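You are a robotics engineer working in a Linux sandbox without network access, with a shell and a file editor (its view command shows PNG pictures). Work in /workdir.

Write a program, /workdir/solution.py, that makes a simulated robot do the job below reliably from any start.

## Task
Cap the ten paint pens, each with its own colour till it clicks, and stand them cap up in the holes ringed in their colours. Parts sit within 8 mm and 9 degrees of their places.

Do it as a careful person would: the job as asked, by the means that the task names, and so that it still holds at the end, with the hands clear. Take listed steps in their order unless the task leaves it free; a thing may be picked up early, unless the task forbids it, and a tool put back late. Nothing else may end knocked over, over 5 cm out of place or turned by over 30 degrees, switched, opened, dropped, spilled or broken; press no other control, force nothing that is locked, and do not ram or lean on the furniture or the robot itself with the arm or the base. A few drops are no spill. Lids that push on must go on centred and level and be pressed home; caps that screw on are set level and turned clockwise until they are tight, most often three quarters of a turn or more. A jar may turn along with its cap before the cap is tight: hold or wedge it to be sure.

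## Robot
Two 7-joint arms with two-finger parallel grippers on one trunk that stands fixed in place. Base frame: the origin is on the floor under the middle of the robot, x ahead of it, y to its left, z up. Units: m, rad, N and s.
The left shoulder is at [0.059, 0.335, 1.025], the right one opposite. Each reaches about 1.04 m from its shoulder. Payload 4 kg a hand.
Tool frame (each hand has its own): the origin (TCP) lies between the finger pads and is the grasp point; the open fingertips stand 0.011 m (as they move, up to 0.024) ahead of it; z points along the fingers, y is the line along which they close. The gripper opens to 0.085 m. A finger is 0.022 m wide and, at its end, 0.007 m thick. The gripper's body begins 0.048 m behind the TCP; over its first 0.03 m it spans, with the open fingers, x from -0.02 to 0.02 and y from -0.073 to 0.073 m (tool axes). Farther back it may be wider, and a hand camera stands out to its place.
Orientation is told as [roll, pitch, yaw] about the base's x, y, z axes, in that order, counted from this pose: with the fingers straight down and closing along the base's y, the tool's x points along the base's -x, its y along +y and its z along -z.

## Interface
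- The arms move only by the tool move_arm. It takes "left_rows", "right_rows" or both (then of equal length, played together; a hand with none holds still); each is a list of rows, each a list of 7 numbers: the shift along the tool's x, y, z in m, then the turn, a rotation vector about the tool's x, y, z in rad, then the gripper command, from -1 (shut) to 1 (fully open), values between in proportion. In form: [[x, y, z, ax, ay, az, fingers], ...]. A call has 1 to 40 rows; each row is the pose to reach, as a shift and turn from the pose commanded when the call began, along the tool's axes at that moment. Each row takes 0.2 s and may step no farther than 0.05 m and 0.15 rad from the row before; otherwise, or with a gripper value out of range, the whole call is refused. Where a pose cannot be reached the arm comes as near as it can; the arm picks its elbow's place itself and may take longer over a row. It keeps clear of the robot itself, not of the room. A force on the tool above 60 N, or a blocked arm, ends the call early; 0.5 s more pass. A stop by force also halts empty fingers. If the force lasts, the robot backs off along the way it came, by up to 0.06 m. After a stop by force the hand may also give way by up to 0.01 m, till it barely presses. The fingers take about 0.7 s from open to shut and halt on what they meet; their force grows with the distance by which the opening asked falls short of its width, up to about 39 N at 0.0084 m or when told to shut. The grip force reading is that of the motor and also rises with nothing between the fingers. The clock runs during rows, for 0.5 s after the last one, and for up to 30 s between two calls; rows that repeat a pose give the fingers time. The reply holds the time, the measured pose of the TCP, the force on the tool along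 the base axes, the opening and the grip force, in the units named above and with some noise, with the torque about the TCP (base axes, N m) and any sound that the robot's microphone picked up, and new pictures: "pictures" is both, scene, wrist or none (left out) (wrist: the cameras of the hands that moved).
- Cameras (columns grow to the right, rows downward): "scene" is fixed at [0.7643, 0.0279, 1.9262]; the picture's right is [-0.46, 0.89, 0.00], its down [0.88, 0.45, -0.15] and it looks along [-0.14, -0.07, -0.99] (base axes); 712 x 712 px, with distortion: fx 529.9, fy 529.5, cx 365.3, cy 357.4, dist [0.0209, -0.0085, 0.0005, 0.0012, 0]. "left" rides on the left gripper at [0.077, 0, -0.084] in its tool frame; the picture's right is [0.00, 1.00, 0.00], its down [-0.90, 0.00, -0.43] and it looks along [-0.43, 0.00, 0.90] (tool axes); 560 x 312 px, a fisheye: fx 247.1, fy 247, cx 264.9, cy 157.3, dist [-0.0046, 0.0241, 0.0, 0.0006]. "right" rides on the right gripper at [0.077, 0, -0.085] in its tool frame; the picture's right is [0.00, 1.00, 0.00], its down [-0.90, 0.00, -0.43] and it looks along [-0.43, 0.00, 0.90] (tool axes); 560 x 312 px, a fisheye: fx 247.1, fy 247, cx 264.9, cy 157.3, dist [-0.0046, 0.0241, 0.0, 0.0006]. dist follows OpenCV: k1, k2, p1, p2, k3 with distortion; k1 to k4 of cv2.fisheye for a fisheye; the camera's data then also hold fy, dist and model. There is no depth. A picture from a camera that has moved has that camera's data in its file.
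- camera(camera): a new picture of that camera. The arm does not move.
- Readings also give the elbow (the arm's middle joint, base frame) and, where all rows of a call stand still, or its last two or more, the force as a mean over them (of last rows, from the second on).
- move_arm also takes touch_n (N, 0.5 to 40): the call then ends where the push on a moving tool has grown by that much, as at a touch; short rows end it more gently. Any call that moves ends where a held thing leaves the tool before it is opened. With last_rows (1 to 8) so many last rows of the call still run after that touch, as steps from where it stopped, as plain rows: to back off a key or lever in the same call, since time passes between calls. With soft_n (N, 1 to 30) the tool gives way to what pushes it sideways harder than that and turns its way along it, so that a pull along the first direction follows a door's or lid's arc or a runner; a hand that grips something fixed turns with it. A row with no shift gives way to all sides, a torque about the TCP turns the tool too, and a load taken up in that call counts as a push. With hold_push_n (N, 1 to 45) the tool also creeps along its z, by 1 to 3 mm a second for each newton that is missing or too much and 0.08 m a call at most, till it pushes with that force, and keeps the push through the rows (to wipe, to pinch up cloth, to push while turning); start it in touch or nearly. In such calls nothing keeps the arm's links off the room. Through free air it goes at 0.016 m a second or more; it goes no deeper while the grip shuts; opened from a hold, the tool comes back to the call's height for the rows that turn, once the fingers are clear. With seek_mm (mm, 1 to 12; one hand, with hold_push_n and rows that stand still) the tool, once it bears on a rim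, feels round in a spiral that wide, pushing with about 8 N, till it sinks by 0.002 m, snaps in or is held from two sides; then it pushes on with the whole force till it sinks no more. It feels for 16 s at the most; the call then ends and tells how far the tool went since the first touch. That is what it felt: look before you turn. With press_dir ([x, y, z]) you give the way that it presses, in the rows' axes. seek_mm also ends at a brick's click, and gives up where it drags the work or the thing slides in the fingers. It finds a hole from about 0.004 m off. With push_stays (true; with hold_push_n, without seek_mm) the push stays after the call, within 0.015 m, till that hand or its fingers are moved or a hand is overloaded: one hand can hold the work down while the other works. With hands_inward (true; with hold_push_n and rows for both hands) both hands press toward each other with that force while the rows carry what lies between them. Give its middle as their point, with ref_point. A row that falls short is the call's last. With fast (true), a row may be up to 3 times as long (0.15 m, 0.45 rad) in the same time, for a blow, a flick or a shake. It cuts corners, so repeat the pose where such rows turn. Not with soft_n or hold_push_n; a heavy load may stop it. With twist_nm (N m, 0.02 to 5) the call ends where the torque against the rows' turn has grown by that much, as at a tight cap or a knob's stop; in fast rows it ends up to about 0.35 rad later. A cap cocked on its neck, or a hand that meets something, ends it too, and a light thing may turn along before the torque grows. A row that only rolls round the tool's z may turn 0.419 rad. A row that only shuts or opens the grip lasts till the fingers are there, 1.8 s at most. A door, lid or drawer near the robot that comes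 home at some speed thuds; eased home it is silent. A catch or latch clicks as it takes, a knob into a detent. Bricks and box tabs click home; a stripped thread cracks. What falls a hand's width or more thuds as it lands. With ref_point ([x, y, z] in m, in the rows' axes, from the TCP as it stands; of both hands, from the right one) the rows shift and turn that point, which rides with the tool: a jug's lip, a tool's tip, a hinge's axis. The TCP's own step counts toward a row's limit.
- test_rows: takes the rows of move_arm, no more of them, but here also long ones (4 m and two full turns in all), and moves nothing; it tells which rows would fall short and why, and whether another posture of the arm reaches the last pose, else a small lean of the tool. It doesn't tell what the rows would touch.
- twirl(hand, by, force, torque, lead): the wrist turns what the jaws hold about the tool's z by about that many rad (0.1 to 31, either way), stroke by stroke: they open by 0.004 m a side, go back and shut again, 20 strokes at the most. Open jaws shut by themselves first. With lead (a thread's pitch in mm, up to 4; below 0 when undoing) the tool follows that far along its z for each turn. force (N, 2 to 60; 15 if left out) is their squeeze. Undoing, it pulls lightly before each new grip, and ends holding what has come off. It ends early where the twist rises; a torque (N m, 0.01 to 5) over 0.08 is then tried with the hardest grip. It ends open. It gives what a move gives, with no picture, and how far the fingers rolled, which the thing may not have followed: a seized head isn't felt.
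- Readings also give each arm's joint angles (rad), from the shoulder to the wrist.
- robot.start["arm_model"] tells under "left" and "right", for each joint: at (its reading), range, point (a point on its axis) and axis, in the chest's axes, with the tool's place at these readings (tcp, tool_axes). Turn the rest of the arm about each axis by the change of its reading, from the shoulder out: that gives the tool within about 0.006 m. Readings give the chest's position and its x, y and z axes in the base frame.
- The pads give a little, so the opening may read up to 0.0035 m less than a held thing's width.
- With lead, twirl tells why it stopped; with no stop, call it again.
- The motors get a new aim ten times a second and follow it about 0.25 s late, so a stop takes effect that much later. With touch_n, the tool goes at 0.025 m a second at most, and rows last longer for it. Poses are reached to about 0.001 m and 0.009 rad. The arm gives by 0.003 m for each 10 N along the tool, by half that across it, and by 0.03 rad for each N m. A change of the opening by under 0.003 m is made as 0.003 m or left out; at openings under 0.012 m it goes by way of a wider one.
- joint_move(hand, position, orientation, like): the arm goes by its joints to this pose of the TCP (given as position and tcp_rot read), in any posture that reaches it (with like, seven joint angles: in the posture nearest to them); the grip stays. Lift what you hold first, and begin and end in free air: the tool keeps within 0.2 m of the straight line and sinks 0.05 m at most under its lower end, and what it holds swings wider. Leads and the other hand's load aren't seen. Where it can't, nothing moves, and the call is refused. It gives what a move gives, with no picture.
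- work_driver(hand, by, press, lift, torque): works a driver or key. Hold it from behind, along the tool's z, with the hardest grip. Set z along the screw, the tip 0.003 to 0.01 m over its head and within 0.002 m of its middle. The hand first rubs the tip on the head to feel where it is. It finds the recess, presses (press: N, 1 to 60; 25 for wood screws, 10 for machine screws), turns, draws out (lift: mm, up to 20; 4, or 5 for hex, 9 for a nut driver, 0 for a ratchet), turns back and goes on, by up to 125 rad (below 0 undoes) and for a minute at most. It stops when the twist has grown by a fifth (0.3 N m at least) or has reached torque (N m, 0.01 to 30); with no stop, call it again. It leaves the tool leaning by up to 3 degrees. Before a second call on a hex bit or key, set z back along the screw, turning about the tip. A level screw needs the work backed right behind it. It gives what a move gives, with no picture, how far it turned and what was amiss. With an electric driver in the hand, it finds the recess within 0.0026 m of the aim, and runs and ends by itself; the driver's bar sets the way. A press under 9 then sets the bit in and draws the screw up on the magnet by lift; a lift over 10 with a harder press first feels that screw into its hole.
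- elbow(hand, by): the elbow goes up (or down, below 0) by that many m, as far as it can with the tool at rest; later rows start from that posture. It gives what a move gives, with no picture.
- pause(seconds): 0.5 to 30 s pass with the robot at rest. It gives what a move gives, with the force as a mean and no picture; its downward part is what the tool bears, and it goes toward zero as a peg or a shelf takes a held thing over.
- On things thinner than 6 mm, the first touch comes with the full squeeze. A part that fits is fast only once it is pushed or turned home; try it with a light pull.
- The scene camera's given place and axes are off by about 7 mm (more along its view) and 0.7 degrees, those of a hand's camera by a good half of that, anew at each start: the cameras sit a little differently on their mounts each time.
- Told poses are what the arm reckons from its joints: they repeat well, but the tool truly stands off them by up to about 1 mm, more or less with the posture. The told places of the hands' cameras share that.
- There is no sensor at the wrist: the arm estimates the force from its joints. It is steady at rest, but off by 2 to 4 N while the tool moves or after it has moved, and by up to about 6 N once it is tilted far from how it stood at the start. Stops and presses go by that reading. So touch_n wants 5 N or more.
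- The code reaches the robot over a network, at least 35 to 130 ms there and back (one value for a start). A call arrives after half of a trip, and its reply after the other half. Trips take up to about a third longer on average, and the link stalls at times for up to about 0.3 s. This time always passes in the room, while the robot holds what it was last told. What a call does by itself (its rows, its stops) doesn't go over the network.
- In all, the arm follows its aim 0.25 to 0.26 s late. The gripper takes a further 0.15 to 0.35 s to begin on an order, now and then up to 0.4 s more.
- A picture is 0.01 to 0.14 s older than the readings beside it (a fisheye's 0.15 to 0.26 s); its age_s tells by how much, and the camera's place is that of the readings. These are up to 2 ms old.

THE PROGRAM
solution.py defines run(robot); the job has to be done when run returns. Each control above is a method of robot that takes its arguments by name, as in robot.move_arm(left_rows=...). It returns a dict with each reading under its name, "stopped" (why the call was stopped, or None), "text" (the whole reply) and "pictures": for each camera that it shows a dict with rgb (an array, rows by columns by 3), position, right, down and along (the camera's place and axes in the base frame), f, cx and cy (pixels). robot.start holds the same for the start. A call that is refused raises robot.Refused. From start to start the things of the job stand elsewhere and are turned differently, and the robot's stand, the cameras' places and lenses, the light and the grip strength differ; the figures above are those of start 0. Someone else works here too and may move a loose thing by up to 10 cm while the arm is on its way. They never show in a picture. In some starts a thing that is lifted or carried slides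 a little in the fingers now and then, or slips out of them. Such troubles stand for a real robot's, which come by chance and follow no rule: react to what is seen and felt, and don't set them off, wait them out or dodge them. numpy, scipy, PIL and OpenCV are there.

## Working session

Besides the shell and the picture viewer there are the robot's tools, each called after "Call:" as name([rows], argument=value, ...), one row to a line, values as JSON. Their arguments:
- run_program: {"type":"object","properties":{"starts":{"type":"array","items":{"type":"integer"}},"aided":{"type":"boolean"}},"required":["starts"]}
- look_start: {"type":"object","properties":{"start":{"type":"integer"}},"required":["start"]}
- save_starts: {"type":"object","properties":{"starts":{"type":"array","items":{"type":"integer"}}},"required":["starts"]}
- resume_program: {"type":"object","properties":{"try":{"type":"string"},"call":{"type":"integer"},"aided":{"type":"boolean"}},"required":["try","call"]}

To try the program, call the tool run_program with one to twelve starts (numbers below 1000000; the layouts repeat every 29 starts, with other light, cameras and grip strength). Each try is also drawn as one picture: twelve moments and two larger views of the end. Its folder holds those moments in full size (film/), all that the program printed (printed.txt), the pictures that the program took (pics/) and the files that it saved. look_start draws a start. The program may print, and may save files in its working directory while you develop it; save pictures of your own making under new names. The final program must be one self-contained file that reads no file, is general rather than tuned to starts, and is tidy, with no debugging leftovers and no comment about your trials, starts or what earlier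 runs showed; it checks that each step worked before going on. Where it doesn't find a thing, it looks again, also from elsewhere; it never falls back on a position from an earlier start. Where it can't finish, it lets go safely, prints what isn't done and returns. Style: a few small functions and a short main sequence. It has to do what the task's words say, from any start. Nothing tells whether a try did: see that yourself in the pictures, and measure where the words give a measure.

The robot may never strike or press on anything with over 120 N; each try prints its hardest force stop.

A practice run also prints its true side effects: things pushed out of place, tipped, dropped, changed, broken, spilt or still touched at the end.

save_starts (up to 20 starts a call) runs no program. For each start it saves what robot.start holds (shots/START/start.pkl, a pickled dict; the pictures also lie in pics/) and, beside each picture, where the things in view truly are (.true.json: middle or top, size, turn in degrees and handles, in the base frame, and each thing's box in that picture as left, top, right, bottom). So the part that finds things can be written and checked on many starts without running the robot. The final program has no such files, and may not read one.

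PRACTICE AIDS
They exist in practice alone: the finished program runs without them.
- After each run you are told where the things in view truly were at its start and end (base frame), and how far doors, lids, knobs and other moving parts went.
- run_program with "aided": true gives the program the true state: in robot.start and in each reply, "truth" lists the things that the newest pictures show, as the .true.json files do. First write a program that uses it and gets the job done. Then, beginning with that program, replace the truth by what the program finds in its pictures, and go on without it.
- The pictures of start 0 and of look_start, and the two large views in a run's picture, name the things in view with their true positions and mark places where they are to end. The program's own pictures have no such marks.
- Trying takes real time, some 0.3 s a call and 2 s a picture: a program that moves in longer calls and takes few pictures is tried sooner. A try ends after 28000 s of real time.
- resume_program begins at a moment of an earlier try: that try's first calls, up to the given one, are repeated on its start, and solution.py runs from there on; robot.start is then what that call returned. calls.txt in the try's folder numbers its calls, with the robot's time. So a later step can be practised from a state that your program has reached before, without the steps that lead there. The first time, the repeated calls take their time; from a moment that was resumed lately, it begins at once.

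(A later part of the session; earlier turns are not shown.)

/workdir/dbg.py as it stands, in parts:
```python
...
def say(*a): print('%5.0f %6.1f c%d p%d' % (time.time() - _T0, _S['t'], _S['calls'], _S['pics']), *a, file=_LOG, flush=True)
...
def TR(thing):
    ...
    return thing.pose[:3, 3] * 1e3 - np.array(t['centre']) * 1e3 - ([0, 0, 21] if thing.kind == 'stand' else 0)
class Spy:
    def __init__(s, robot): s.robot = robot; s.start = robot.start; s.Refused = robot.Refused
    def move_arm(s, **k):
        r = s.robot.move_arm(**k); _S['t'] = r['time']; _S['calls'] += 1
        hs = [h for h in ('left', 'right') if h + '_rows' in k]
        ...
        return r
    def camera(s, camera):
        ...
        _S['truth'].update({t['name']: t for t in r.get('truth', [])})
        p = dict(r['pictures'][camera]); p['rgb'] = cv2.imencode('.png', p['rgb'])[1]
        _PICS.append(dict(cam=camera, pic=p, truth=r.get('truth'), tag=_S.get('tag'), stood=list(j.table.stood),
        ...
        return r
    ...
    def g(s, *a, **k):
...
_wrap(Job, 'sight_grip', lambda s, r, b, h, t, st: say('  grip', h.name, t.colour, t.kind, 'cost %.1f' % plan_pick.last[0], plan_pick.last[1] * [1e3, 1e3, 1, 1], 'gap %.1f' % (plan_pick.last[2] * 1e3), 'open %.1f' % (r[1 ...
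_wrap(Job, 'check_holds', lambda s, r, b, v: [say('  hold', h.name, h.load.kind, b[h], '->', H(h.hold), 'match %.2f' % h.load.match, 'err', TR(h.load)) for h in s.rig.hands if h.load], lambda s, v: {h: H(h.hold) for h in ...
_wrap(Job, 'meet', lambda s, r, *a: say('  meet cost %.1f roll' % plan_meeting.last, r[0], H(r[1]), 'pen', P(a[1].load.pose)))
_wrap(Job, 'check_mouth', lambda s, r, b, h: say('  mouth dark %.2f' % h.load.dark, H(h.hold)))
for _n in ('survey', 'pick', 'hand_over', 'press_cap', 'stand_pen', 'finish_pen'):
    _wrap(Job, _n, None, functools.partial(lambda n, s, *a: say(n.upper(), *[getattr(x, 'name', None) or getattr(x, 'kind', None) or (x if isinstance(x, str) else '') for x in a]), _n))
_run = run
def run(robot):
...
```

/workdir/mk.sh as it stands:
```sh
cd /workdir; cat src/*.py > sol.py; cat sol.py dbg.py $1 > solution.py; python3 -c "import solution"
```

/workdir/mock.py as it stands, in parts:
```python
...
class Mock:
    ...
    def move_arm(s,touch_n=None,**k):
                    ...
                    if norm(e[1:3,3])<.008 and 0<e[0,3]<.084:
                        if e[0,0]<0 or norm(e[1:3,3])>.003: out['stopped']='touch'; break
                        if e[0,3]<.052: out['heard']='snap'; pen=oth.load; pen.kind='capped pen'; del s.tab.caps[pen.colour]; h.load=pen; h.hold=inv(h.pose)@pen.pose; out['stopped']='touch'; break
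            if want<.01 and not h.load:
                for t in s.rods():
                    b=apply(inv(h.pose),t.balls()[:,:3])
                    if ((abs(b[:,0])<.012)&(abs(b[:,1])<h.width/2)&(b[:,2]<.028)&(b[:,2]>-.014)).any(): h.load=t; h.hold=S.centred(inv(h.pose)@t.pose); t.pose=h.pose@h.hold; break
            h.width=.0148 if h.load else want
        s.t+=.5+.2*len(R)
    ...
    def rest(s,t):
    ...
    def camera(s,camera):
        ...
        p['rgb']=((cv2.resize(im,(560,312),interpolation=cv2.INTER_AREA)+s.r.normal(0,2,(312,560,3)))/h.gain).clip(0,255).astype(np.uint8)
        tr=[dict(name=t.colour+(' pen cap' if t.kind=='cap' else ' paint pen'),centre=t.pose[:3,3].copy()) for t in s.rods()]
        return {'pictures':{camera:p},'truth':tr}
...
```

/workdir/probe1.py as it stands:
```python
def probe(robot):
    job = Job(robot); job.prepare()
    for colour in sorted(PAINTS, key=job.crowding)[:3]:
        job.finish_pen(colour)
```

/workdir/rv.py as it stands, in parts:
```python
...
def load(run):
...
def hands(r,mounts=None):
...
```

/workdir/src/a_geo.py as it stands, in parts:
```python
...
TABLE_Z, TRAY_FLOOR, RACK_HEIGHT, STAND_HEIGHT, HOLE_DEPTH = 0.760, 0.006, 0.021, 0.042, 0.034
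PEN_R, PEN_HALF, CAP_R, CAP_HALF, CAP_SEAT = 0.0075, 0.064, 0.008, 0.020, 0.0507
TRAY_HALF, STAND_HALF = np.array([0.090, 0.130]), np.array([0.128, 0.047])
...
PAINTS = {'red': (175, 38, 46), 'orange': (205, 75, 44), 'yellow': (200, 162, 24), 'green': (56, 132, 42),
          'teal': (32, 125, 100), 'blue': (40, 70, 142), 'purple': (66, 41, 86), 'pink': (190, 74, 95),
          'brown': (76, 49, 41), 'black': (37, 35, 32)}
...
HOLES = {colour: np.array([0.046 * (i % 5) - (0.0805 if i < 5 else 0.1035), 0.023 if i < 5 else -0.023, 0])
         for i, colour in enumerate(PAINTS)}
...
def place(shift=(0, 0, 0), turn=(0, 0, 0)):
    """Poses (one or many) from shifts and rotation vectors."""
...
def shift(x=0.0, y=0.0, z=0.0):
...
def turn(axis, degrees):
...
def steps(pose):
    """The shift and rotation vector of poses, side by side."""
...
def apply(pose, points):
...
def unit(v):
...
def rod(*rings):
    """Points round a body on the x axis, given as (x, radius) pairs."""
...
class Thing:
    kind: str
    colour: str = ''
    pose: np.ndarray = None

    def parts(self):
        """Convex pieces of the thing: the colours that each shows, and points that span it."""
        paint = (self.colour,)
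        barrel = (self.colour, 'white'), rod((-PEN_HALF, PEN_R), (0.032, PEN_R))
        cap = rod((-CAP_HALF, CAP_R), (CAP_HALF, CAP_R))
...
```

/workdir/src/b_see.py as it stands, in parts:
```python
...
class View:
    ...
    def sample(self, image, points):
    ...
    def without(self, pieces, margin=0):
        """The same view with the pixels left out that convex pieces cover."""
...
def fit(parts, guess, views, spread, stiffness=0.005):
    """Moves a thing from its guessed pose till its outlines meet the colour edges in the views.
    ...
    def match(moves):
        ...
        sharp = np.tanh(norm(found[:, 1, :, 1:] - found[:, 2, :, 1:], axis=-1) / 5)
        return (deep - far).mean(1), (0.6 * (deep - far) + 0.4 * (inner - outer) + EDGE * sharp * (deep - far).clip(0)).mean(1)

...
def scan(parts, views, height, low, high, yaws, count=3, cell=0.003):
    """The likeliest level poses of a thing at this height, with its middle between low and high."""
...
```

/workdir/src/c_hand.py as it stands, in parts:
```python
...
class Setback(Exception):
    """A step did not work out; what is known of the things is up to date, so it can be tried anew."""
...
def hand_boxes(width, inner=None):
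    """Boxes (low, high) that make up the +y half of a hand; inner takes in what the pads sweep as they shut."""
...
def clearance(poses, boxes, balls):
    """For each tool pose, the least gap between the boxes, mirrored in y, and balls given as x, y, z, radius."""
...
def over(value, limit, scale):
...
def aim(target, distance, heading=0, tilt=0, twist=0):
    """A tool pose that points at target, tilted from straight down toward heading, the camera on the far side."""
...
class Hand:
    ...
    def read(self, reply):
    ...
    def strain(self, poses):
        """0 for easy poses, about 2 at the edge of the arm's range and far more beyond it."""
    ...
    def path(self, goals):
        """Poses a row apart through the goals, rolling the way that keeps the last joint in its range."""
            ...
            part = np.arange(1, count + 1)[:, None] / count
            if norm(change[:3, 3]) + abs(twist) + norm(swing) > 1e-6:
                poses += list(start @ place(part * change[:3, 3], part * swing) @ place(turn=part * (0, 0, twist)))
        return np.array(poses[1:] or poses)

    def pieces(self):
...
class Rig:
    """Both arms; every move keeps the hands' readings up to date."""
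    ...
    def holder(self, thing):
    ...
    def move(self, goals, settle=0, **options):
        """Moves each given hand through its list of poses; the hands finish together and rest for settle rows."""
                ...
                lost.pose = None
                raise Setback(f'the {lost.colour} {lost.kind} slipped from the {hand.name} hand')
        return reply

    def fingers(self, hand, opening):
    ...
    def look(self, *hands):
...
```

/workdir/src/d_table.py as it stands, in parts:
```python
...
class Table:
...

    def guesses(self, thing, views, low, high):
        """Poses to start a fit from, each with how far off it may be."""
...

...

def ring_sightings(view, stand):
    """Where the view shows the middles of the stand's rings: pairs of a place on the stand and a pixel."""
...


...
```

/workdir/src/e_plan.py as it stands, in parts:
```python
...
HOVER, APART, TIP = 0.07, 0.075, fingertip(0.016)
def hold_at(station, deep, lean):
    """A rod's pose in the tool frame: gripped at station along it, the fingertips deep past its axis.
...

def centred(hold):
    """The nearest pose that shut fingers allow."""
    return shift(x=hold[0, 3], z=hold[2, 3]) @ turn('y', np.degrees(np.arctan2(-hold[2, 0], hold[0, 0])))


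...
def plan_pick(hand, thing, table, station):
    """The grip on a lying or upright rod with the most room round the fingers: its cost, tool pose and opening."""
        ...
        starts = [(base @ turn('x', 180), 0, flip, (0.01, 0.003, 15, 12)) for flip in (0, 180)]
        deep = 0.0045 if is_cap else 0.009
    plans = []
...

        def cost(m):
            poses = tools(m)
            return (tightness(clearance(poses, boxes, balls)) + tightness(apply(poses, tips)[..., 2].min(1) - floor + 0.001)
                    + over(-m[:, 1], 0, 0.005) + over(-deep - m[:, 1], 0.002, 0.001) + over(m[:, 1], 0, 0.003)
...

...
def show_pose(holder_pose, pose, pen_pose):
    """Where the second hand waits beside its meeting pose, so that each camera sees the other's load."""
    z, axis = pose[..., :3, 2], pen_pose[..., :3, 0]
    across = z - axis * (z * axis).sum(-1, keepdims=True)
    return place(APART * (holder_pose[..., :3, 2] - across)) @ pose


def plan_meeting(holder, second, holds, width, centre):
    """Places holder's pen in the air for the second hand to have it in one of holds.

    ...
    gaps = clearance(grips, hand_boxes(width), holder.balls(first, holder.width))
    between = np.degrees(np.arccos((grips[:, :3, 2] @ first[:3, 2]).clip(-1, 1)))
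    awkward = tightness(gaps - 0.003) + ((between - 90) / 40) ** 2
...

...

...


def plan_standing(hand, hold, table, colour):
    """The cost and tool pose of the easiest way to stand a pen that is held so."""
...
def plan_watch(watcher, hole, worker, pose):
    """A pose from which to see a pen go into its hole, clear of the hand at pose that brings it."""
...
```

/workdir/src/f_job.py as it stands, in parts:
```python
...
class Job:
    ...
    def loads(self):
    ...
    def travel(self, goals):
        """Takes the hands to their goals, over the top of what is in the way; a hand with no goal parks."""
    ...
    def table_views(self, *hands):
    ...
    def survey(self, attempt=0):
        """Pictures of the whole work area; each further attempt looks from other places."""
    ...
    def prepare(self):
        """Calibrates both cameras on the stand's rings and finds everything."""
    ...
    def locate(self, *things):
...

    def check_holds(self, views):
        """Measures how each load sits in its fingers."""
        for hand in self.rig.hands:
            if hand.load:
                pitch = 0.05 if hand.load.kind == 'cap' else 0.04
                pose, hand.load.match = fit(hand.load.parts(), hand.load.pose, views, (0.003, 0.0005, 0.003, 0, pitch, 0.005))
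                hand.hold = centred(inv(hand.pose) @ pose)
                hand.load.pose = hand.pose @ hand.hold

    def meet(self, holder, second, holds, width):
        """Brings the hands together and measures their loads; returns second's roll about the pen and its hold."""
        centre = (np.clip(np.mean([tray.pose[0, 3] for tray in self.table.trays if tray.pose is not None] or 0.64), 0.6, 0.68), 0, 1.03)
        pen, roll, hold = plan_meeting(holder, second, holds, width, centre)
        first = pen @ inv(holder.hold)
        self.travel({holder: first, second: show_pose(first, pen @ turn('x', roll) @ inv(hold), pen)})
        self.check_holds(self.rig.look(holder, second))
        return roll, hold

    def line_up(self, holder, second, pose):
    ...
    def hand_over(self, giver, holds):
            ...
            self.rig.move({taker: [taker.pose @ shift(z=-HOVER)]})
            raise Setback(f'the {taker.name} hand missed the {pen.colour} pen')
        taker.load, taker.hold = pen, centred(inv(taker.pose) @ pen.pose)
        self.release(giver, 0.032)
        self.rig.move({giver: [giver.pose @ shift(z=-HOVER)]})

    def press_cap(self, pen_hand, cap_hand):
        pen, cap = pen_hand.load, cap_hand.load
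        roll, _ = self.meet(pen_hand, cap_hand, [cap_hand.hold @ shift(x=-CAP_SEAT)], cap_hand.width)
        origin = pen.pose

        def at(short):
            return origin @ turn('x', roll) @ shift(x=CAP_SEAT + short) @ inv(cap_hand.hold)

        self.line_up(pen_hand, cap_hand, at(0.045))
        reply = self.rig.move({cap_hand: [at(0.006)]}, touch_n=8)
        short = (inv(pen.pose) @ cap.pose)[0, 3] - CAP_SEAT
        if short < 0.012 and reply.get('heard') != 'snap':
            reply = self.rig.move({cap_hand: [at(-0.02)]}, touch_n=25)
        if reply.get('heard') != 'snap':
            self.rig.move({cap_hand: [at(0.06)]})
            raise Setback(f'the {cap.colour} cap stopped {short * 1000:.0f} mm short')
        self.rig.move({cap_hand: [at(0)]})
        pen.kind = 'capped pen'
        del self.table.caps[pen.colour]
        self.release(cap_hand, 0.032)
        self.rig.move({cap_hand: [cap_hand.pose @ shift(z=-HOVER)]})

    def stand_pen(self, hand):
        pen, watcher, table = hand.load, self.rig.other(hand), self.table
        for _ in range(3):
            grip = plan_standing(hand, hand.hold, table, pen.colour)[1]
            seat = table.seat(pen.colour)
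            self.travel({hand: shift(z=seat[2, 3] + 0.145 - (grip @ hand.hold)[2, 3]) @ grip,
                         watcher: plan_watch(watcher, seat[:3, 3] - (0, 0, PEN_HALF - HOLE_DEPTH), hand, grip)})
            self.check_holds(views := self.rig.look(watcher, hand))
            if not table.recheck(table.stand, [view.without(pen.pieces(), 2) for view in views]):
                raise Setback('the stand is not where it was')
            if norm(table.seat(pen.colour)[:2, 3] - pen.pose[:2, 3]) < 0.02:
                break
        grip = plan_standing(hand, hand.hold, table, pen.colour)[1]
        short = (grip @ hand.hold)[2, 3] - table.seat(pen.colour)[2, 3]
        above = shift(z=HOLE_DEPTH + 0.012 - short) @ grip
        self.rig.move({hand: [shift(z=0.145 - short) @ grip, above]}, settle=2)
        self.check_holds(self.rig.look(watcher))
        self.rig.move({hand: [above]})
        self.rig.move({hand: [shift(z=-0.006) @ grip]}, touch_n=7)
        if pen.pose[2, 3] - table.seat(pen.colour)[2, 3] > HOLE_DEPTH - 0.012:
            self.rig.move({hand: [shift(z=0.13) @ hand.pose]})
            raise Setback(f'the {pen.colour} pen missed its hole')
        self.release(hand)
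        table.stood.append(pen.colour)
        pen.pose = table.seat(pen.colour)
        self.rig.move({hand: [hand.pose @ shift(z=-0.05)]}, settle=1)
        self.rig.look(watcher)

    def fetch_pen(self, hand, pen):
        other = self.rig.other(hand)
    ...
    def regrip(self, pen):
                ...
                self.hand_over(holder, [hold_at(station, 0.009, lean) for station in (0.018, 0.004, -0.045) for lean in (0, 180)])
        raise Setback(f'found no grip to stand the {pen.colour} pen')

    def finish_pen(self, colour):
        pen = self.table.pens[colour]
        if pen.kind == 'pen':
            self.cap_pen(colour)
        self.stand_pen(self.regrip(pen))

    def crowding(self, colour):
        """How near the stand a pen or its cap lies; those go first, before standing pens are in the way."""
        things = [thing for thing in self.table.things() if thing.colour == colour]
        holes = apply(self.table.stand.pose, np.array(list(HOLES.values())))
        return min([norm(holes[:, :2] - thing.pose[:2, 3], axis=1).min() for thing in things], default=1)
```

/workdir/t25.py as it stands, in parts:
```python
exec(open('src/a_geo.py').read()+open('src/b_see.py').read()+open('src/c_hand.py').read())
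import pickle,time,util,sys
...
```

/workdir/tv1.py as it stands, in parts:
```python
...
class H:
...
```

```bash
cd /workdir && python3 - <<'E'
def sub(f,a,b,n=1):
    s=open(f).read(); assert s.count(a)>=1,(f,a); open(f,'w').write(s.replace(a,b) if n==0 else s.replace(a,b,n))
sub('src/a_geo.py','0.0075, 0.064, 0.008, 0.020, 0.0507','0.0075, 0.064, 0.0085, 0.020, 0.0507')
sub('src/a_geo.py','''    pose: np.ndarray = None

''','''    pose: np.ndarray = None

    def __str__(self):
        return f'the {self.colour} {self.kind}'

''')
sub('src/b_see.py','EDGE=1\n','')
sub('src/b_see.py','EDGE * sharp','sharp')
sub('src/c_hand.py',"f'the {lost.colour} {lost.kind} slipped","f'{lost} slipped")

s=open('src/d_table.py').read()
a=s.index('    def guesses('); b=s.index('def ring_sightings')
s=s[:a]+'''    def strip(self, margin=0.0):
        """The low and high corner of the stretch of cloth along the table's front where the work lies."""
        middle = np.mean([tray.pose[0, 3] for tray in self.trays if tray.pose is not None] or 0.66)
        return np.array([middle - 0.16, -0.66]) - margin, np.array([middle + 0.17, 0.66]) + margin

    def guesses(self, thing, views, low, high):
        """Poses between low and high in which the thing may rest."""
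        if thing.kind == 'stand':
            return scan(thing.parts(), views, TABLE_Z + STAND_HEIGHT, low, high, np.arange(0, 360, 4), 1)
        if thing.kind == 'tray':
            return scan(thing.parts(), views, TABLE_Z, low, high, np.arange(-40, 41, 4), 1)
        is_cap, guesses = thing.kind == 'cap', []
        yaws = np.arange(0, 180, 15) if is_cap else np.arange(0, 360, 6)
        for pose in scan(thing.parts(), views, TABLE_Z + (0.013 if is_cap else 0.018), low, high, yaws, 4 if is_cap else 2):
            floor = self.floor(pose[:3, 3])
            pose, racked = shift(z=floor - pose[2, 3]) @ pose, not is_cap and floor == TABLE_Z + TRAY_FLOOR
            guesses.append(shift(z=RACK_HEIGHT - TRAY_FLOOR if racked else CAP_R) @ pose)
            if is_cap:
                guesses.append(pose @ shift(z=CAP_HALF) @ turn('y', -90))
        return guesses

    def unhidden(self, thing, views):
        """The views without what might be mistaken for the thing."""
        hiders = [self.pens[colour] for colour in self.stood]
        if thing.kind != 'stand':
            hiders += [self.stand, self.pens[thing.colour]] if thing.kind == 'cap' else [self.stand]
        pieces = [piece for other in hiders if other.pose is not None for piece in other.pieces()]
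        return [view.without(pieces, 1) for view in views]

    def find(self, thing, views, low, high):
        """Looks for a thing between low and high; sets its pose, or None."""
        views = self.unhidden(thing, views)
        guesses = self.guesses(thing, views, low, high) + ([] if thing.pose is None else [thing.pose])
        pose, _ = max((slide(thing, guess, views, 0.004) for guess in guesses), key=lambda found: found[1])
        pose, match = slide(thing, pose, views, 0.0015)
        if thing.colour and len(views) > 1:
            propped = fit(thing.parts(), pose, views, (0.003, 0.003, 0.008, 0, 0.1, 0.03))
            if propped[1] > match + 0.1:
                pose, match = propped
        thing.match = match
        thing.pose = pose if match > 0.45 else None
        if thing is self.stand and thing.pose is not None:
            for colour in self.stood:
                self.pens[colour].pose = self.seat(colour)

    def recheck(self, thing, views, reach=0.12):
        """Looks for a thing round its last known place."""
        low, high = self.strip()
        self.find(thing, views, thing.pose[:2, 3] - reach, np.minimum(thing.pose[:2, 3] + reach, np.maximum(high, thing.pose[:2, 3] + 0.02)))
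        return thing.pose is not None

    def find_all(self, views, but=(), margin=0.0):
        self.find(self.stand, views, (0.45, -0.35), (0.9, 0.35))
        for tray, side in zip(self.trays, (1, -1)):
            self.find(tray, views, (0.45, 0.3 * side - 0.25), (0.9, 0.3 * side + 0.25))
        for thing in [*self.pens.values(), *self.caps.values()]:
            if thing not in but and thing.colour not in self.stood:
                self.find(thing, views, *self.strip(margin if thing.pose is None else 0))


def slide(thing, guess, views, error):
    """Fits a thing that rests on a level surface, where it can only shift and swivel."""
    up, size = np.abs(guess[2, :3]) > 0.7, {'cap': 0.03, 'stand': 0.2, 'tray': 0.2}.get(thing.kind, 0.1)
    return fit(thing.parts(), guess, views, np.r_[error * ~up, error / size * up * (0, 1, 1)], 0.002)


'''+s[b:]
open('src/d_table.py','w').write(s)

sub('src/e_plan.py',"deep = 0.0045 if is_cap else 0.009","deep = 0.0055 if is_cap else 0.009")
sub('src/e_plan.py',"- floor + 0.001)","- floor + 0.002)")
sub('src/e_plan.py','''def centred(hold):
    """The nearest pose that shut fingers allow."""
    return shift(x=hold[0, 3], z=hold[2, 3]) @ turn('y', np.degrees(np.arctan2(-hold[2, 0], hold[0, 0])))
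''','''def lean_of(hold):
    return np.degrees(np.arctan2(-hold[2, 0], hold[0, 0]))


def centred(hold):
    """The nearest pose that shut fingers allow."""
    return shift(x=hold[0, 3], z=hold[2, 3]) @ turn('y', lean_of(hold))
''')
sub('src/e_plan.py','''    z, axis = pose[..., :3, 2], pen_pose[..., :3, 0]
    across = z - axis * (z * axis).sum(-1, keepdims=True)
    return place(APART * (holder_pose[..., :3, 2] - across)) @ pose
''','''    camera, axis = pose[..., :3, 0] - pose[..., :3, 2], pen_pose[..., :3, 0]
    across = unit(camera - axis * (camera * axis).sum(-1, keepdims=True))
    return place(APART * (holder_pose[..., :3, 2] + across)) @ pose
''')
sub('src/e_plan.py',"grips[:, :3, 2] @ first[:3, 2]","grips[:, :3, 1] @ first[:3, 1]")
s=open('src/e_plan.py').read()
s+='''

def plan_laying(hand, table):
    """The tool pose that sets the hand's load down on a free patch of cloth."""
    low, high = table.strip(-0.08)
    x, y = np.array(list(itertools.product(np.linspace(low[0], high[0], 8), np.linspace(low[1], high[1], 50)))).T
    lean, spots = lean_of(hand.hold), np.c_[x, y, np.full(len(x), TABLE_Z)]
    poses = aim(spots, 0, -20 * hand.side) @ turn('y', np.round(lean / 90) * 90 - lean) @ place(-hand.hold[:3, 3])
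    lowest = apply(poses @ hand.hold, np.vstack([points for _, points in hand.load.parts()]))[..., 2].min(1)
    poses = shift(z=TABLE_Z + 0.001 - lowest) @ poses
    balls = table.balls(but=[hand.load])
    room = (norm(spots[:, None, :2] - balls[:, :2], axis=2) - np.where(balls[:, 2] > TABLE_Z + 0.06, 0.06, 0)).min(1, initial=1)
    cost = (over(-room, -0.05 if hand.load.kind == 'cap' else -0.09, 0.005) + hand.strain(poses @ shift(z=-HOVER))
            + 5 * norm(spots - hand.pose[:3, 3], axis=1) + [100 * (table.floor(spot) > TABLE_Z) for spot in spots])
    return poses[cost.argmin()]
'''
open('src/e_plan.py','w').write(s)

s=open('src/f_job.py').read()
def rep(start,end,new):
    global s
    a=s.index('    def '+start+'('); b=s.index('    def '+end+'(') if end else len(s)
    s=s[:a]+new+s[b:]
rep('locate','check_holds','''    def locate(self, thing):
        """Looks again, from other places and farther round, while the thing is lost."""
        for attempt in range(4):
            if thing.pose is None:
                self.table.find_all(self.survey(attempt), self.loads(), 0.06 * attempt)
        if thing.pose is None:
            raise Setback(f'{thing} is not to be seen')

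    def sight_grip(self, hand, thing, station):
        """Hovers over a thing till a fresh picture confirms the planned grip."""
        hand.opening, seen = 0.036, False
        for _ in range(4):
            cost, grip, opening = plan_pick(hand, thing, self.table, station)
            hover = grip @ shift(z=-HOVER)
            if seen and norm(steps(inv(hand.pose) @ hover) / np.repeat((0.045, 0.5), 3)) < 1:
                return grip, opening
            self.travel({hand: hover})
            views = self.table_views(hand)
            for other in self.table.things(but=[thing, self.table.stand, *self.loads()]):
                if other.kind in ('cap', 'tray') and norm(other.balls()[:, :3] - thing.pose[:3, 3], axis=1).min() < 0.05:
                    pose, match = slide(other, other.pose, views, 0.0015)
                    other.pose = pose if match > 0.5 else other.pose
            seen = self.table.recheck(thing, views)
            if not seen:
                raise Setback(f'{thing} is not where it was')
        raise Setback(f'no steady view of {thing}')

    def pick(self, hand, thing, station=0.0):
        self.locate(thing)
        grip, hand.opening = self.sight_grip(hand, thing, station)
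        self.rig.move({hand: [grip @ shift(z=-0.05), grip @ shift(z=-0.022)]}, settle=2)
        self.rig.move({hand: [grip]}, touch_n=8)
        if norm(hand.pose[:3, 3] - grip[:3, 3]) < 0.007:
            self.rig.fingers(hand, 0)
            if 0.011 < hand.width < 0.019:
                hand.load, hand.hold = thing, centred(inv(hand.pose) @ thing.pose)
                self.rig.move({hand: [shift(z=0.02) @ hand.pose, shift(z=0.02) @ hand.pose @ shift(z=-0.06)]}, settle=1)
                if hand.width > 2 * (CAP_R if thing.kind == 'cap' else PEN_R) - 0.0012:
                    return
                self.put_down(hand)
                raise Setback(f'{thing} was held by the fingertips only and is laid in the open')
            self.rig.fingers(hand, 0.024)
        self.rig.move({hand: [hand.pose @ shift(z=-HOVER)]})
        raise Setback(f'missed {thing}')

    def release(self, hand, opening, retreat):
        hand.load = None
        self.rig.fingers(hand, opening)
        self.rig.move({hand: [hand.pose @ shift(z=-retreat)]}, settle=1)

    def put_down(self, hand):
        pose = plan_laying(hand, self.table)
        self.travel({hand: shift(z=0.08) @ pose})
        self.rig.move({hand: [shift(z=0.015) @ pose]}, settle=2)
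        self.rig.move({hand: [pose]}, touch_n=7)
        self.release(hand, 0.028, HOVER)

''')
rep('check_holds','line_up','''    def check_holds(self, views):
        """Measures how each load sits in its fingers."""
        for hand in self.rig.hands:
            if hand.load:
                pose, hand.load.match = fit(hand.load.parts(), hand.load.pose, views, (0.003, 0.0005, 0.003, 0, 0.05, 0.005))
                hand.hold = centred(inv(hand.pose) @ pose)
                hand.load.pose = hand.pose @ hand.hold

    def meet(self, holder, second, holds, width):
        """Brings the hands together and measures their loads; returns second's roll about the pen and its hold."""
        centre = (np.clip(np.mean(self.table.strip(), 0)[0] + 0.02, 0.6, 0.68), 0, 1.03)
        pen, roll, hold = plan_meeting(holder, second, holds, width, centre)
        first = pen @ inv(holder.hold)
        self.travel({holder: first, second: show_pose(first, pen @ turn('x', roll) @ inv(hold), pen)})
        self.check_holds(self.rig.look(holder, second))
        return roll, hold

''')
s=s.replace('''        self.release(giver, 0.032)
        self.rig.move({giver: [giver.pose @ shift(z=-HOVER)]})
''','''        self.release(giver, 0.032, HOVER)
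''').replace("missed the {pen.colour} pen'","missed {pen}'")
rep('press_cap','stand_pen','''    def press_cap(self, pen_hand, cap_hand):
        pen, cap = pen_hand.load, cap_hand.load
        roll, _ = self.meet(pen_hand, cap_hand, [cap_hand.hold @ shift(x=-CAP_SEAT)], cap_hand.width)
        home, outward = pen.pose @ turn('x', roll) @ shift(x=CAP_SEAT) @ inv(cap_hand.hold), pen.pose[:3, 0]
        self.line_up(pen_hand, cap_hand, place(0.045 * outward) @ home)
        heard = self.rig.move({cap_hand: [place(0.003 * outward) @ home]}, touch_n=9).get('heard')
        short = (inv(pen.pose) @ cap.pose)[0, 3] - CAP_SEAT
        for push in (0.028, 0.040, 0.052):
            if short < 0.024 and heard != 'snap':
                depths = [*np.arange(0.006, push, 0.006), push, push, push / 2, 0.002]
                heard = self.rig.move({cap_hand: [place(-depth * outward) @ cap_hand.pose for depth in depths]}).get('heard')
        if heard != 'snap':
            self.rig.move({cap_hand: [place(0.06 * outward) @ home]})
            if short > 0.024:
                cap_hand.hold = centred(cap_hand.hold @ turn('y', 180))
            raise Setback(f'{cap} did not click; it touched {short * 1000:.0f} mm short')
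        pen.kind = 'capped pen'
        del self.table.caps[pen.colour]
        self.release(cap_hand, 0.032, HOVER)

''')
rep('stand_pen','fetch_pen','''    def stand_pen(self, hand):
        pen, watcher, table = hand.load, self.rig.other(hand), self.table
        self.locate(table.stand)
        for _ in range(3):
            grip = plan_standing(hand, hand.hold, table, pen.colour)[1]
            seat = table.seat(pen.colour)
            self.travel({hand: shift(z=seat[2, 3] + 0.145 - (grip @ hand.hold)[2, 3]) @ grip,
                         watcher: plan_watch(watcher, seat[:3, 3] - (0, 0, PEN_HALF - HOLE_DEPTH), hand, grip)})
            self.check_holds(views := self.rig.look(watcher, hand))
            if not table.recheck(table.stand, [view.without(pen.pieces(), 2) for view in views]):
                raise Setback('the stand is not where it was')
            if norm(table.seat(pen.colour)[:2, 3] - pen.pose[:2, 3]) < 0.02:
                break
        grip = plan_standing(hand, hand.hold, table, pen.colour)[1]
        short = (grip @ hand.hold)[2, 3] - table.seat(pen.colour)[2, 3]
        above = shift(z=HOLE_DEPTH + 0.012 - short) @ grip
        self.rig.move({hand: [shift(z=0.145 - short) @ grip, above]}, settle=2)
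        self.rig.look(watcher, hand)
        self.rig.move({hand: [above]})
        self.rig.move({hand: [shift(z=-0.006) @ grip]}, touch_n=7)
        if pen.pose[2, 3] - table.seat(pen.colour)[2, 3] > HOLE_DEPTH - 0.012:
            self.rig.move({hand: [shift(z=0.13) @ hand.pose]})
            raise Setback(f'{pen} missed its hole')
        self.release(hand, 0.026, 0.06)
        table.stood.append(pen.colour)
        pen.pose = table.seat(pen.colour)
        self.rig.look(watcher)

''')
rep('fetch_pen','regrip','''    def easiest(self, thing, station=0.0):
        """The cost of picking a thing up with the better hand, and that hand."""
        return min(((plan_pick(hand, thing, self.table, station)[0], hand) for hand in self.rig.hands), key=lambda plan: plan[0])

    def fetch_pen(self, hand, pen):
        other = self.rig.other(hand)
        if self.rig.holder(pen) is None:
            self.locate(pen)
            if plan_pick(hand, pen, self.table, -0.012)[0] < plan_pick(other, pen, self.table, -0.033)[0] + 2:
                self.pick(hand, pen, -0.012)
            else:
                if other.load:
                    self.put_down(other)
                self.pick(other, pen, -0.033)
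        if other.load is pen:
            self.hand_over(other, [hold_at(station, 0.009, lean) for station in (0.004, -0.045) for lean in (0, 180)])

    def check_mouth(self, hand):
        """Sees whether the end of the held cap that faces the camera is the dark mouth or the closed end."""
        cap, view = hand.load, self.rig.look(hand)[0]
        pose, _ = fit(cap.parts(), cap.pose, [view], (0.002, 0.0005, 0.002, 0, 0.03, 0.005))
        end = np.sign((inv(pose) @ view.pose[:, 3])[0]) * CAP_HALF
        middle, rim = view.sample(view.rgb, apply(pose, rod((end, 0.003), (end, 0.0075))).reshape(2, -1, 3)).mean((1, 2))
        cap.dark = middle / rim, middle / np.mean(PAINTS[cap.colour])
        if abs(hand.hold[2, 0]) < 0.7 and (middle < 0.85 * rim) == (end > 0):
            hand.hold = centred(hand.hold @ turn('y', 180))
            cap.pose = hand.pose @ hand.hold

    def cap_pen(self, pen, cap):
        self.locate(cap)
        cap_hand = self.rig.holder(cap) or self.easiest(cap)[1]
        pen_hand = self.rig.other(cap_hand)
        self.fetch_pen(pen_hand, pen)
        if cap_hand.load is None:
            self.pick(cap_hand, cap)
            self.check_mouth(cap_hand)
        self.press_cap(pen_hand, cap_hand)

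''')
rep('finish_pen',None,'''    def finish_pen(self, colour):
        """Takes one pen from whatever state it is in to its hole."""
        pen = self.table.pens[colour]
        if pen.kind == 'pen':
            self.cap_pen(pen, self.table.caps[colour])
        elif self.rig.holder(pen) is None:
            self.locate(pen)
            self.pick(self.easiest(pen, -0.012)[1], pen, -0.012)
        self.stand_pen(self.regrip(pen))

    def difficulty(self, colour):
        """Low where the cap is easy to take, or where standing pens would later be in the way."""
        things = [thing for thing in (self.table.pens[colour], self.table.caps.get(colour)) if thing]
        if any(thing.pose is None for thing in [*things, self.table.stand]):
            return np.inf
        holes = apply(self.table.stand.pose, np.array(list(HOLES.values())))
        room = min(norm(holes[:, :2] - thing.pose[:2, 3], axis=1).min() for thing in things)
        return self.easiest(things[-1])[0] + 40 * min(room, 0.15)

    def let_go(self):
        """Lays down whatever is held and parks the hands."""
        for hand in self.rig.hands:
            if hand.load:
                self.put_down(hand)
        self.travel({})
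''')
s=s.replace("to stand the {pen.colour} pen'","to stand {pen}'")
open('src/f_job.py','w').write(s)
open('src/g_run.py','w').write('''

def attempt(step, *arguments, tries=1):
    """Tries a step till it works; tells whether it did."""
    for _ in range(tries):
        try:
            step(*arguments)
            return True
        except Setback as setback:
            print('Setback:', setback)
    return False


def run(robot):
    job, rounds = Job(robot), dict.fromkeys(PAINTS, 0)
    if attempt(job.prepare, tries=2):
        while todo := [colour for colour in PAINTS if colour not in job.table.stood and rounds[colour] < 2]:
            colour = min(todo, key=lambda colour: (rounds[colour], job.difficulty(colour)))
            rounds[colour] += 1
            if not attempt(job.finish_pen, colour, tries=5):
                attempt(job.let_go, tries=3)
    attempt(job.let_go, tries=3)
    undone = [colour for colour in PAINTS if colour not in job.table.stood]
    print('Not done: ' + ', '.join(undone) if undone else 'All ten pens are capped and stand in their holes.')
''')
d=open('dbg.py').read()
d=d.replace("'match %.2f' % h.load.match, 'err', TR(h.load))","'match %.2f' % h.load.match, 'true', TH(h))")
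d=d.replace("class Spy:",'''def TH(h):
    t = _S['fresh'].get(h.load.colour + (' pen cap' if h.load.kind == 'cap' else ' paint pen'))
    if not t: return None
    q = inv(h.pose) @ np.r_[t['centre'], 1]; a = np.radians(t['yaw'] + 90); e = np.radians(t['tilt'])
    return np.r_[q[[0, 2]] * 1e3, q[1] * 1e3], t['tilt'], round(np.degrees(np.arccos(h.load.pose[2, 0])))
class Spy:''')
d=d.replace("r = s.robot.move_arm(**k); _S['t']","r = s.robot.move_arm(**k); _S['fresh'] = {}; _S['t']")
d=d.replace("        p = dict(r['pictures']","        _S['fresh'].update({t['name']: t for t in r.get('truth', [])})\n        p = dict(r['pictures']")
d=d.replace("say('  mouth dark %.2f' % h.load.dark","say('  mouth dark %.2f %.2f' % h.load.dark")
d=d.replace("('survey', 'pick',","('survey', 'put_down', 'pick',")
d=d.replace("_run = run",'''_mv = Rig.move
def _move(s, goals, *a, **k):
    ps = {h: h.path(goals[h]) if h in goals else h.pose[None] for h in s.hands}; n = max(map(len, ps.values())); A, B = s.hands; g = []
    for i in range(n):
        pa, pb = (ps[h][min(i, len(ps[h]) - 1)] for h in s.hands)
        if norm(pa[:3, 3] - pb[:3, 3]) < .4:
            gg = clearance(pa[None], hand_boxes(A.width), B.balls(pb, B.width))[0]
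            if len(goals) > 1:
                for h, p, o, q in ((A, pa, B, pb), (B, pb, A, pa)):
                    if h.load: gg = min(gg, clearance(q[None], hand_boxes(o.width), Thing(h.load.kind, '', p @ h.hold).balls())[0])
            g.append(gg)
    if g and min(g) < .015: say('  CLOSE', np.array(g) * 1e3)
    return _mv(s, goals, *a, **k)
Rig.move = _move
_run = run''')
open('dbg.py','w').write(d)
open('probe1.py','w').write('''def probe(robot):
    job = Job(robot); job.prepare()
    for _ in range(3):
        attempt(job.finish_pen, min([c for c in PAINTS if c not in job.table.stood], key=job.difficulty), tries=3)
''')
m=open('mock.py').read()
m=m.replace("h.width=.0148 if h.load else want","h.width=(.0168 if h.load.kind=='cap' else .0148) if h.load else want").replace("centre=t.pose[:3,3].copy())","centre=t.pose[:3,3].copy(),yaw=0,tilt=0)").replace("out['stopped']='touch'; break\n            if want<.01","break\n            if want<.01")
open('mock.py','w').write(m)
E
sh mk.sh probe1.py; time python3 mock.py 0; cut -c1-170 log.txt | grep -v "   mv" | tail -42
```

```text
   33   65.1 c63 p24   find orange cap [ 750.  -507.   768.5  119.1    0. ] match 1.00 err [ 0.  -0.   0.5]
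   33   67.6 c65 p25   find orange cap [ 749.9 -507.3  768.5  118.4    0. ] match 1.00 err [-0.1 -0.3  0.5]
   33   67.6 c65 p25   grip right orange cap cost 1.0 [-12.4   4.1   7.7  -5.4] gap 3.6 open 21.1
   33   71.6 c70 p26   mouth dark 1.04 1.00 [-12.3  18.2  -7.7]
   33   71.6 c70 p26 PRESS_CAP left right
   34   74.3 c73 p28   hold left pen [ 12.5  21.6 -18.6] -> [ 12.5  21.1 -19.2] match 0.87 true (array([12.3, 21.5,  0. ]), 0, 90)
   34   74.3 c73 p28   hold right cap [-12.3  18.2  -7.7] -> [-12.7  19.   -9.6] match 1.00 true (array([-12.6,  18.7,  -0. ]), 0, 91)
   34   74.3 c73 p28   meet cost 0.0 roll 90 [-62.6  11.4  -7.7] pen [ 661.2    7.2 1030.3  -20.4   -0.5]
   34   80.2 c78 p28 HAND_OVER left 
   34   82.9 c81 p30   hold left capped pen [ 12.5  21.1 -19.2] -> [ 12.5  19.2 -19.4] match 0.84 true (array([12.3, 21.5,  0. ]), 0, 60)
   34   82.9 c81 p30   meet cost 0.9 roll 90 [-14.8  70.1  75. ] pen [ 676.7   18.5 1021.2  -80.    29.8]
   34   87.8 c86 p30 STAND_PEN right
   35   90.5 c89 p32   hold right capped pen [-14.8  70.1  75. ] -> [-14.8  69.9  75.2] match 0.83 true (array([-14.6,  69.6,  -0. ]), 0, 0)
   36   90.5 c89 p32   find  stand [688.9 -26.  802.   40.   -0. ] match 0.99 err None
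   36   93.8 c94 p34 MOCK stood orange
   37   95.6 c97 p35 FINISH_PEN brown
   38   95.6 c97 p35 PICK right pen 
   38   98.9 c99 p36   find brown pen [ 673. -323.  781.    0.   -0.] match 0.95 err [ 0. -0. -0.]
   38   98.9 c99 p36   grip right brown pen cost 0.1 [ 1.1  9.  -2.  -0. ] gap 3.3 open 20.8
   38  102.9 c103 p36 HAND_OVER right 
   38  106.4 c106 p38   hold right pen [31.9 16.2 -2. ] -> [32.  15.9 -2. ] match 0.91 true (array([31.9, 16.2,  0. ]), 0, 90)
   38  106.4 c106 p38   meet cost 0.8 roll 240 [-4. 15. -0.] pen [ 660.1   -0.2 1030.1    0.1   -0. ]
   39  107.9 c107 p38   CLOSE [11.9]
   39  108.8 c108 p38   CLOSE [11.9]
   39  109.5 c109 p38   CLOSE [12.7]
   39  111.3 c111 p38 PICK right cap
   39  114.4 c113 p39   find brown cap [ 725.1 -505.2  768.5 -174.3    0. ] match 0.99 err [ 0.1 -0.2  0.5]
   39  114.4 c113 p39   grip right brown cap cost 0.0 [0.1 5.5 5.9 0.9] gap 1000.0 open 26.5
   39  118.4 c118 p40   mouth dark 1.01 1.00 [ 0.1 18.6 -5.9]
   39  118.4 c118 p40 PRESS_CAP left right
   39  121.1 c121 p42   hold left pen [-4. 15.  0.] -> [-3.8 14.5  0.3] match 0.91 true (array([-4.1, 14.9, -0. ]), 0, 90)
   39  121.1 c121 p42   hold right cap [ 0.1 18.6 -5.9] -> [-0.1 19.2 -6.2] match 0.99 true (array([-0. , 19.1,  0. ]), 0, 90)
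   39  121.1 c121 p42   meet cost 0.8 roll 120 [-50.4  13.4  -5.9] pen [ 660.2    0.4 1030.2    0.3    0.2]
   39  123.3 c123 p42   CLOSE [16.1 12.8  6.8  0.8 -2.3 10.8 17.4]
   40  127.0 c126 p42 HAND_OVER left 
   40  130.3 c129 p44   hold left capped pen [-3.8 14.5  0.3] -> [-3.9 13.9 -0.3] match 0.80 true (array([-4.1, 14.9,  0. ]), 0, 46)
   40  130.3 c129 p44   meet cost 0.3 roll 90 [-24.1  66.7  65. ] pen [ 677.2   14.4 1016.2  -79.7   44.4]
   40  135.2 c134 p44 STAND_PEN right
   40  137.3 c137 p46   hold right capped pen [-24.1  66.7  65. ] -> [-24.1  66.7  64.9] match 0.79 true (array([-24.2,  66.9,  -0. ]), 0, 0)
   41  137.3 c137 p46   find  stand [689. -26. 802.  40.  -0.] match 1.00 err None
   42  140.6 c142 p48 MOCK stood brown
   42  142.4 c145 p49 END
real	0m42.301s
user	0m41.613s
sys	0m0.668s
```

```bash
cd /workdir && python3 - <<'E'
s=open('src/c_hand.py').read()
a='''            if norm(change[:3, 3]) + abs(twist) + norm(swing) > 1e-6:
                poses += list(start @ place(part * change[:3, 3], part * swing) @ place(turn=part * (0, 0, twist)))
        return np.array(poses[1:] or poses)
'''
b='''            poses += list(start @ place(part * change[:3, 3], part * swing) @ place(turn=part * (0, 0, twist)))
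        return np.array(poses[1:])
'''
assert a in s; open('src/c_hand.py','w').write(s.replace(a,b))
E
sh mk.sh probe1.py; cat > lg.sh <<'E'
# usage: lg.sh run  -> condensed log after prepare
sed -n '/mounts/,$p' /workdir/runs/$1/log.txt | grep -v "   mv" | sed 's/array//; s/  */ /g' | cut -c1-170
E
```

```text
(no output)
```

Call:
run_program(starts=[0,25,13,11], aided=true)

```text
start 0: the program ran to its end; ended at 230 s after 149 calls; force stops 0; side effects: none; picture: runs/010_start0/film.png
truly, at the start (base frame, m): pen stand middle [0.689, -0.026, 0.781], turned 40.0 degrees; red paint pen middle [0.673, 0.255, 0.781], turned -90.0 degrees; orange paint pen middle [0.673, -0.221, 0.781], turned -90.0 degrees; yellow paint pen middle [0.673, 0.323, 0.781], turned -90.0 degrees; green paint pen middle [0.673, 0.187, 0.781], turned -90.0 degrees; teal paint pen middle [0.673, -0.289, 0.781], turned -90.0 degrees; blue paint pen middle [0.673, -0.255, 0.781], turned -90.0 degrees; purple paint pen middle [0.673, 0.289, 0.781], turned -90.0 degrees; pink paint pen middle [0.673, -0.187, 0.781], turned -90.0 degrees; brown paint pen middle [0.673, -0.323, 0.781], turned -90.0 degrees; black paint pen middle [0.673, 0.221, 0.781], turned -90.0 degrees; red pen cap middle [0.609, -0.445, 0.768], turned 49.0 degrees; orange pen cap middle [0.75, -0.507, 0.768], turned 29.0 degrees; yellow pen cap middle [0.567, 0.359, 0.768], turned -147.0 degrees; green pen cap middle [0.783, -0.18, 0.768], turned -161.0 degrees; teal pen cap middle [0.565, 0.429, 0.768], turned 119.0 degrees
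truly, at the end (base frame, m): pen stand middle [0.689, -0.026, 0.781], turned 40.0 degrees; red paint pen middle [0.673, 0.256, 0.781], turned -90.0 degrees; orange paint pen middle [0.647, -0.03, 0.834], turned -122.0 degrees; yellow paint pen middle [0.673, 0.324, 0.781], turned -90.0 degrees; green paint pen middle [0.673, 0.188, 0.781], turned -90.0 degrees; teal paint pen middle [0.673, -0.289, 0.781], turned -90.0 degrees; blue paint pen middle [0.673, -0.255, 0.781], turned -90.0 degrees; purple paint pen middle [0.659, -0.081, 0.834], turned -142.0 degrees; pink paint pen middle [0.696, -0.051, 0.834], turned -32.0 degrees; brown paint pen middle [0.673, -0.323, 0.781], turned -90.0 degrees; black paint pen middle [0.673, 0.222, 0.781], turned -90.0 degrees; red pen cap middle [0.609, -0.445, 0.768], turned 49.0 degrees; orange pen cap middle [0.647, -0.03, 0.885], turned 138.0 degrees; yellow pen cap middle [0.567, 0.359, 0.768], turned -147.0 degrees; green pen cap middle [0.783, -0.18, 0.768], turned -161.0 degrees; teal pen cap middle [0.565, 0.429, 0.768], turned 119.0 degrees
Setback: the orange cap did not click; it touched 35 mm short

start 25: the program ran to its end; ended at 277 s after 148 calls; force stops 0; side effects: pen orange is still touched; pen blue is still touched; picture: runs/010_start25/film.png
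truly, at the start (base frame, m): pen stand middle [0.726, -0.175, 0.781], turned -179.0 degrees; red paint pen middle [0.723, 0.155, 0.781], turned -90.0 degrees; orange paint pen middle [0.731, -0.308, 0.781], turned -85.0 degrees; yellow paint pen middle [0.723, 0.223, 0.781], turned -90.0 degrees; green paint pen middle [0.723, 0.087, 0.781], turned -90.0 degrees; teal paint pen middle [0.737, -0.375, 0.781], turned -85.0 degrees; blue paint pen middle [0.734, -0.341, 0.781], turned -85.0 degrees; purple paint pen middle [0.723, 0.189, 0.781], turned -90.0 degrees; pink paint pen middle [0.729, -0.274, 0.781], turned -85.0 degrees; brown paint pen middle [0.74, -0.409, 0.781], turned -85.0 degrees; black paint pen middle [0.723, 0.121, 0.781], turned -90.0 degrees; red pen cap middle [0.725, -0.449, 0.774], turned -159.0 degrees; orange pen cap middle [0.813, -0.534, 0.768], turned 91.0 degrees; yellow pen cap middle [0.626, 0.225, 0.768], turned -1.0 degrees; green pen cap middle [0.618, -0.479, 0.768], turned -39.0 degrees; teal pen cap middle [0.738, 0.297, 0.774], turned 144.0 degrees
truly, at the end (base frame, m): pen stand middle [0.726, -0.175, 0.781], turned -179.0 degrees; red paint pen middle [0.723, 0.155, 0.781], turned -90.0 degrees; orange paint pen middle [0.771, 0.022, 1.044], turned -11.0 degrees; yellow paint pen middle [0.723, 0.223, 0.781], turned -90.0 degrees; green paint pen middle [0.723, 0.087, 0.781], turned -90.0 degrees; teal paint pen middle [0.737, -0.372, 0.781], turned -85.0 degrees; blue paint pen middle [0.663, -0.007, 1.027], turned -52.0 degrees; purple paint pen middle [0.723, 0.189, 0.781], turned -90.0 degrees; pink paint pen middle [0.738, -0.152, 0.834], turned -38.0 degrees; brown paint pen middle [0.739, -0.406, 0.781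], turned -85.0 degrees; black paint pen middle [0.723, 0.121, 0.781], turned -90.0 degrees; red pen cap middle [0.725, -0.447, 0.774], turned -159.0 degrees; orange pen cap middle [0.809, 0.048, 1.065], turned 141.0 degrees; yellow pen cap middle [0.626, 0.225, 0.768], turned -1.0 degrees; green pen cap middle [0.618, -0.479, 0.768], turned -39.0 degrees; teal pen cap middle [0.738, 0.297, 0.774], turned 144.0 degrees
Setback: the orange cap slipped from the right hand
Setback: the right hand missed the orange capped pen
Setback: the right hand missed the orange capped pen
Setback: the orange capped pen did not click; it touched 3 mm short
Setback: the orange capped pen did not click; it touched 4 mm short
Setback: the orange capped pen did not click; it touched 3 mm short

start 13: the program ran to its end; ended at 221 s after 135 calls; force stops 0; side effects: none; picture: runs/010_start13/film.png
truly, at the start (base frame, m): pen stand middle [0.627, 0.112, 0.781], turned -79.0 degrees; red paint pen middle [0.573, 0.355, 0.781], turned -90.0 degrees; orange paint pen middle [0.599, -0.131, 0.781], turned -97.0 degrees; yellow paint pen middle [0.573, 0.423, 0.781], turned -90.0 degrees; green paint pen middle [0.573, 0.287, 0.781], turned -90.0 degrees; teal paint pen middle [0.591, -0.199, 0.781], turned -97.0 degrees; blue paint pen middle [0.595, -0.165, 0.781], turned -97.0 degrees; purple paint pen middle [0.573, 0.389, 0.781], turned -90.0 degrees; pink paint pen middle [0.603, -0.098, 0.781], turned -97.0 degrees; brown paint pen middle [0.587, -0.233, 0.781], turned -97.0 degrees; black paint pen middle [0.573, 0.321, 0.781], turned -90.0 degrees; red pen cap middle [0.507, -0.261, 0.774], turned -7.0 degrees; orange pen cap middle [0.612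, -0.312, 0.786], turned -97.0 degrees; yellow pen cap middle [0.468, 0.329, 0.768], turned -11.0 degrees; green pen cap middle [0.585, -0.272, 0.786], turned -97.0 degrees; teal pen cap middle [0.684, 0.289, 0.768], turned 144.0 degrees
truly, at the end (base frame, m): pen stand middle [0.627, 0.112, 0.781], turned -79.0 degrees; red paint pen middle [0.573, 0.355, 0.781], turned -90.0 degrees; orange paint pen middle [0.599, -0.132, 0.781], turned -97.0 degrees; yellow paint pen middle [0.573, 0.423, 0.781], turned -90.0 degrees; green paint pen middle [0.661, 0.059, 0.834], turned -129.0 degrees; teal paint pen middle [0.67, 0.015, 0.834], turned -2.0 degrees; blue paint pen middle [0.595, -0.166, 0.781], turned -97.0 degrees; purple paint pen middle [0.573, 0.389, 0.781], turned -90.0 degrees; pink paint pen middle [0.603, 0.119, 0.834], turned 37.0 degrees; brown paint pen middle [0.587, -0.233, 0.781], turned -97.0 degrees; black paint pen middle [0.573, 0.321, 0.781], turned -90.0 degrees; red pen cap middle [0.507, -0.262, 0.774], turned -7.0 degrees; orange pen cap middle [0.612, -0.312, 0.786], turned -97.0 degrees; yellow pen cap middle [0.468, 0.329, 0.768], turned -11.0 degrees; green pen cap middle [0.661, 0.059, 0.885], turned -46.0 degrees; teal pen cap middle [0.67, 0.015, 0.885], turned 116.0 degrees

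start 11: the program ran to its end; ended at 221 s after 114 calls; force stops 0; side effects: pen black is still touched; picture: runs/010_start11/film.png
truly, at the start (base frame, m): pen stand middle [0.649, 0.156, 0.782], turned 162.0 degrees; red paint pen middle [0.623, 0.355, 0.781], turned -90.0 degrees; orange paint pen middle [0.608, -0.123, 0.781], turned -78.0 degrees; yellow paint pen middle [0.623, 0.423, 0.781], turned -90.0 degrees; green paint pen middle [0.623, 0.287, 0.781], turned -90.0 degrees; teal paint pen middle [0.622, -0.19, 0.781], turned -78.0 degrees; blue paint pen middle [0.615, -0.156, 0.781], turned -78.0 degrees; purple paint pen middle [0.623, 0.389, 0.781], turned -90.0 degrees; pink paint pen middle [0.601, -0.09, 0.781], turned -78.0 degrees; brown paint pen middle [0.629, -0.223, 0.781], turned -78.0 degrees; black paint pen middle [0.623, 0.321, 0.781], turned -90.0 degrees; red pen cap middle [0.572, -0.314, 0.774], turned 17.0 degrees; orange pen cap middle [0.678, -0.29, 0.786], turned -78.0 degrees; yellow pen cap middle [0.743, 0.447, 0.768], turned 163.0 degrees; green pen cap middle [0.605, -0.432, 0.768], turned 10.0 degrees; teal pen cap middle [0.561, 0.504, 0.774], turned -104.0 degrees
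truly, at the end (base frame, m): pen stand middle [0.649, 0.156, 0.783], turned 162.0 degrees; red paint pen middle [0.623, 0.36, 0.781], turned -90.0 degrees; orange paint pen middle [0.608, -0.123, 0.781], turned -78.0 degrees; yellow paint pen middle [0.624, 0.427, 0.781], turned -90.0 degrees; green paint pen middle [0.586, 0.153, 0.835], turned -143.0 degrees; teal paint pen middle [0.622, -0.19, 0.781], turned -78.0 degrees; blue paint pen middle [0.615, -0.156, 0.781], turned -78.0 degrees; purple paint pen middle [0.623, 0.394, 0.781], turned -90.0 degrees; pink paint pen middle [0.601, -0.09, 0.781], turned -78.0 degrees; brown paint pen middle [0.629, -0.223, 0.781], turned -78.0 degrees; black paint pen middle [0.656, 0.42, 1.037], turned -98.0 degrees; red pen cap middle [0.572, -0.314, 0.774], turned 17.0 degrees; orange pen cap middle [0.678, -0.29, 0.786], turned -78.0 degrees; yellow pen cap middle [0.743, 0.447, 0.768], turned 163.0 degrees; green pen cap middle [0.585, 0.153, 0.885], turned 142.0 degrees; teal pen cap middle [0.562, 0.509, 0.774], turned -105.0 degrees
Setback: the green cap did not click; it touched 35 mm short
Setback: the black cap is not where it was
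Setback: the black cap is not where it was
Setback: missed the black cap
Setback: missed the black cap
Setback: missed the black cap
Setback: the black cap is not where it was
```

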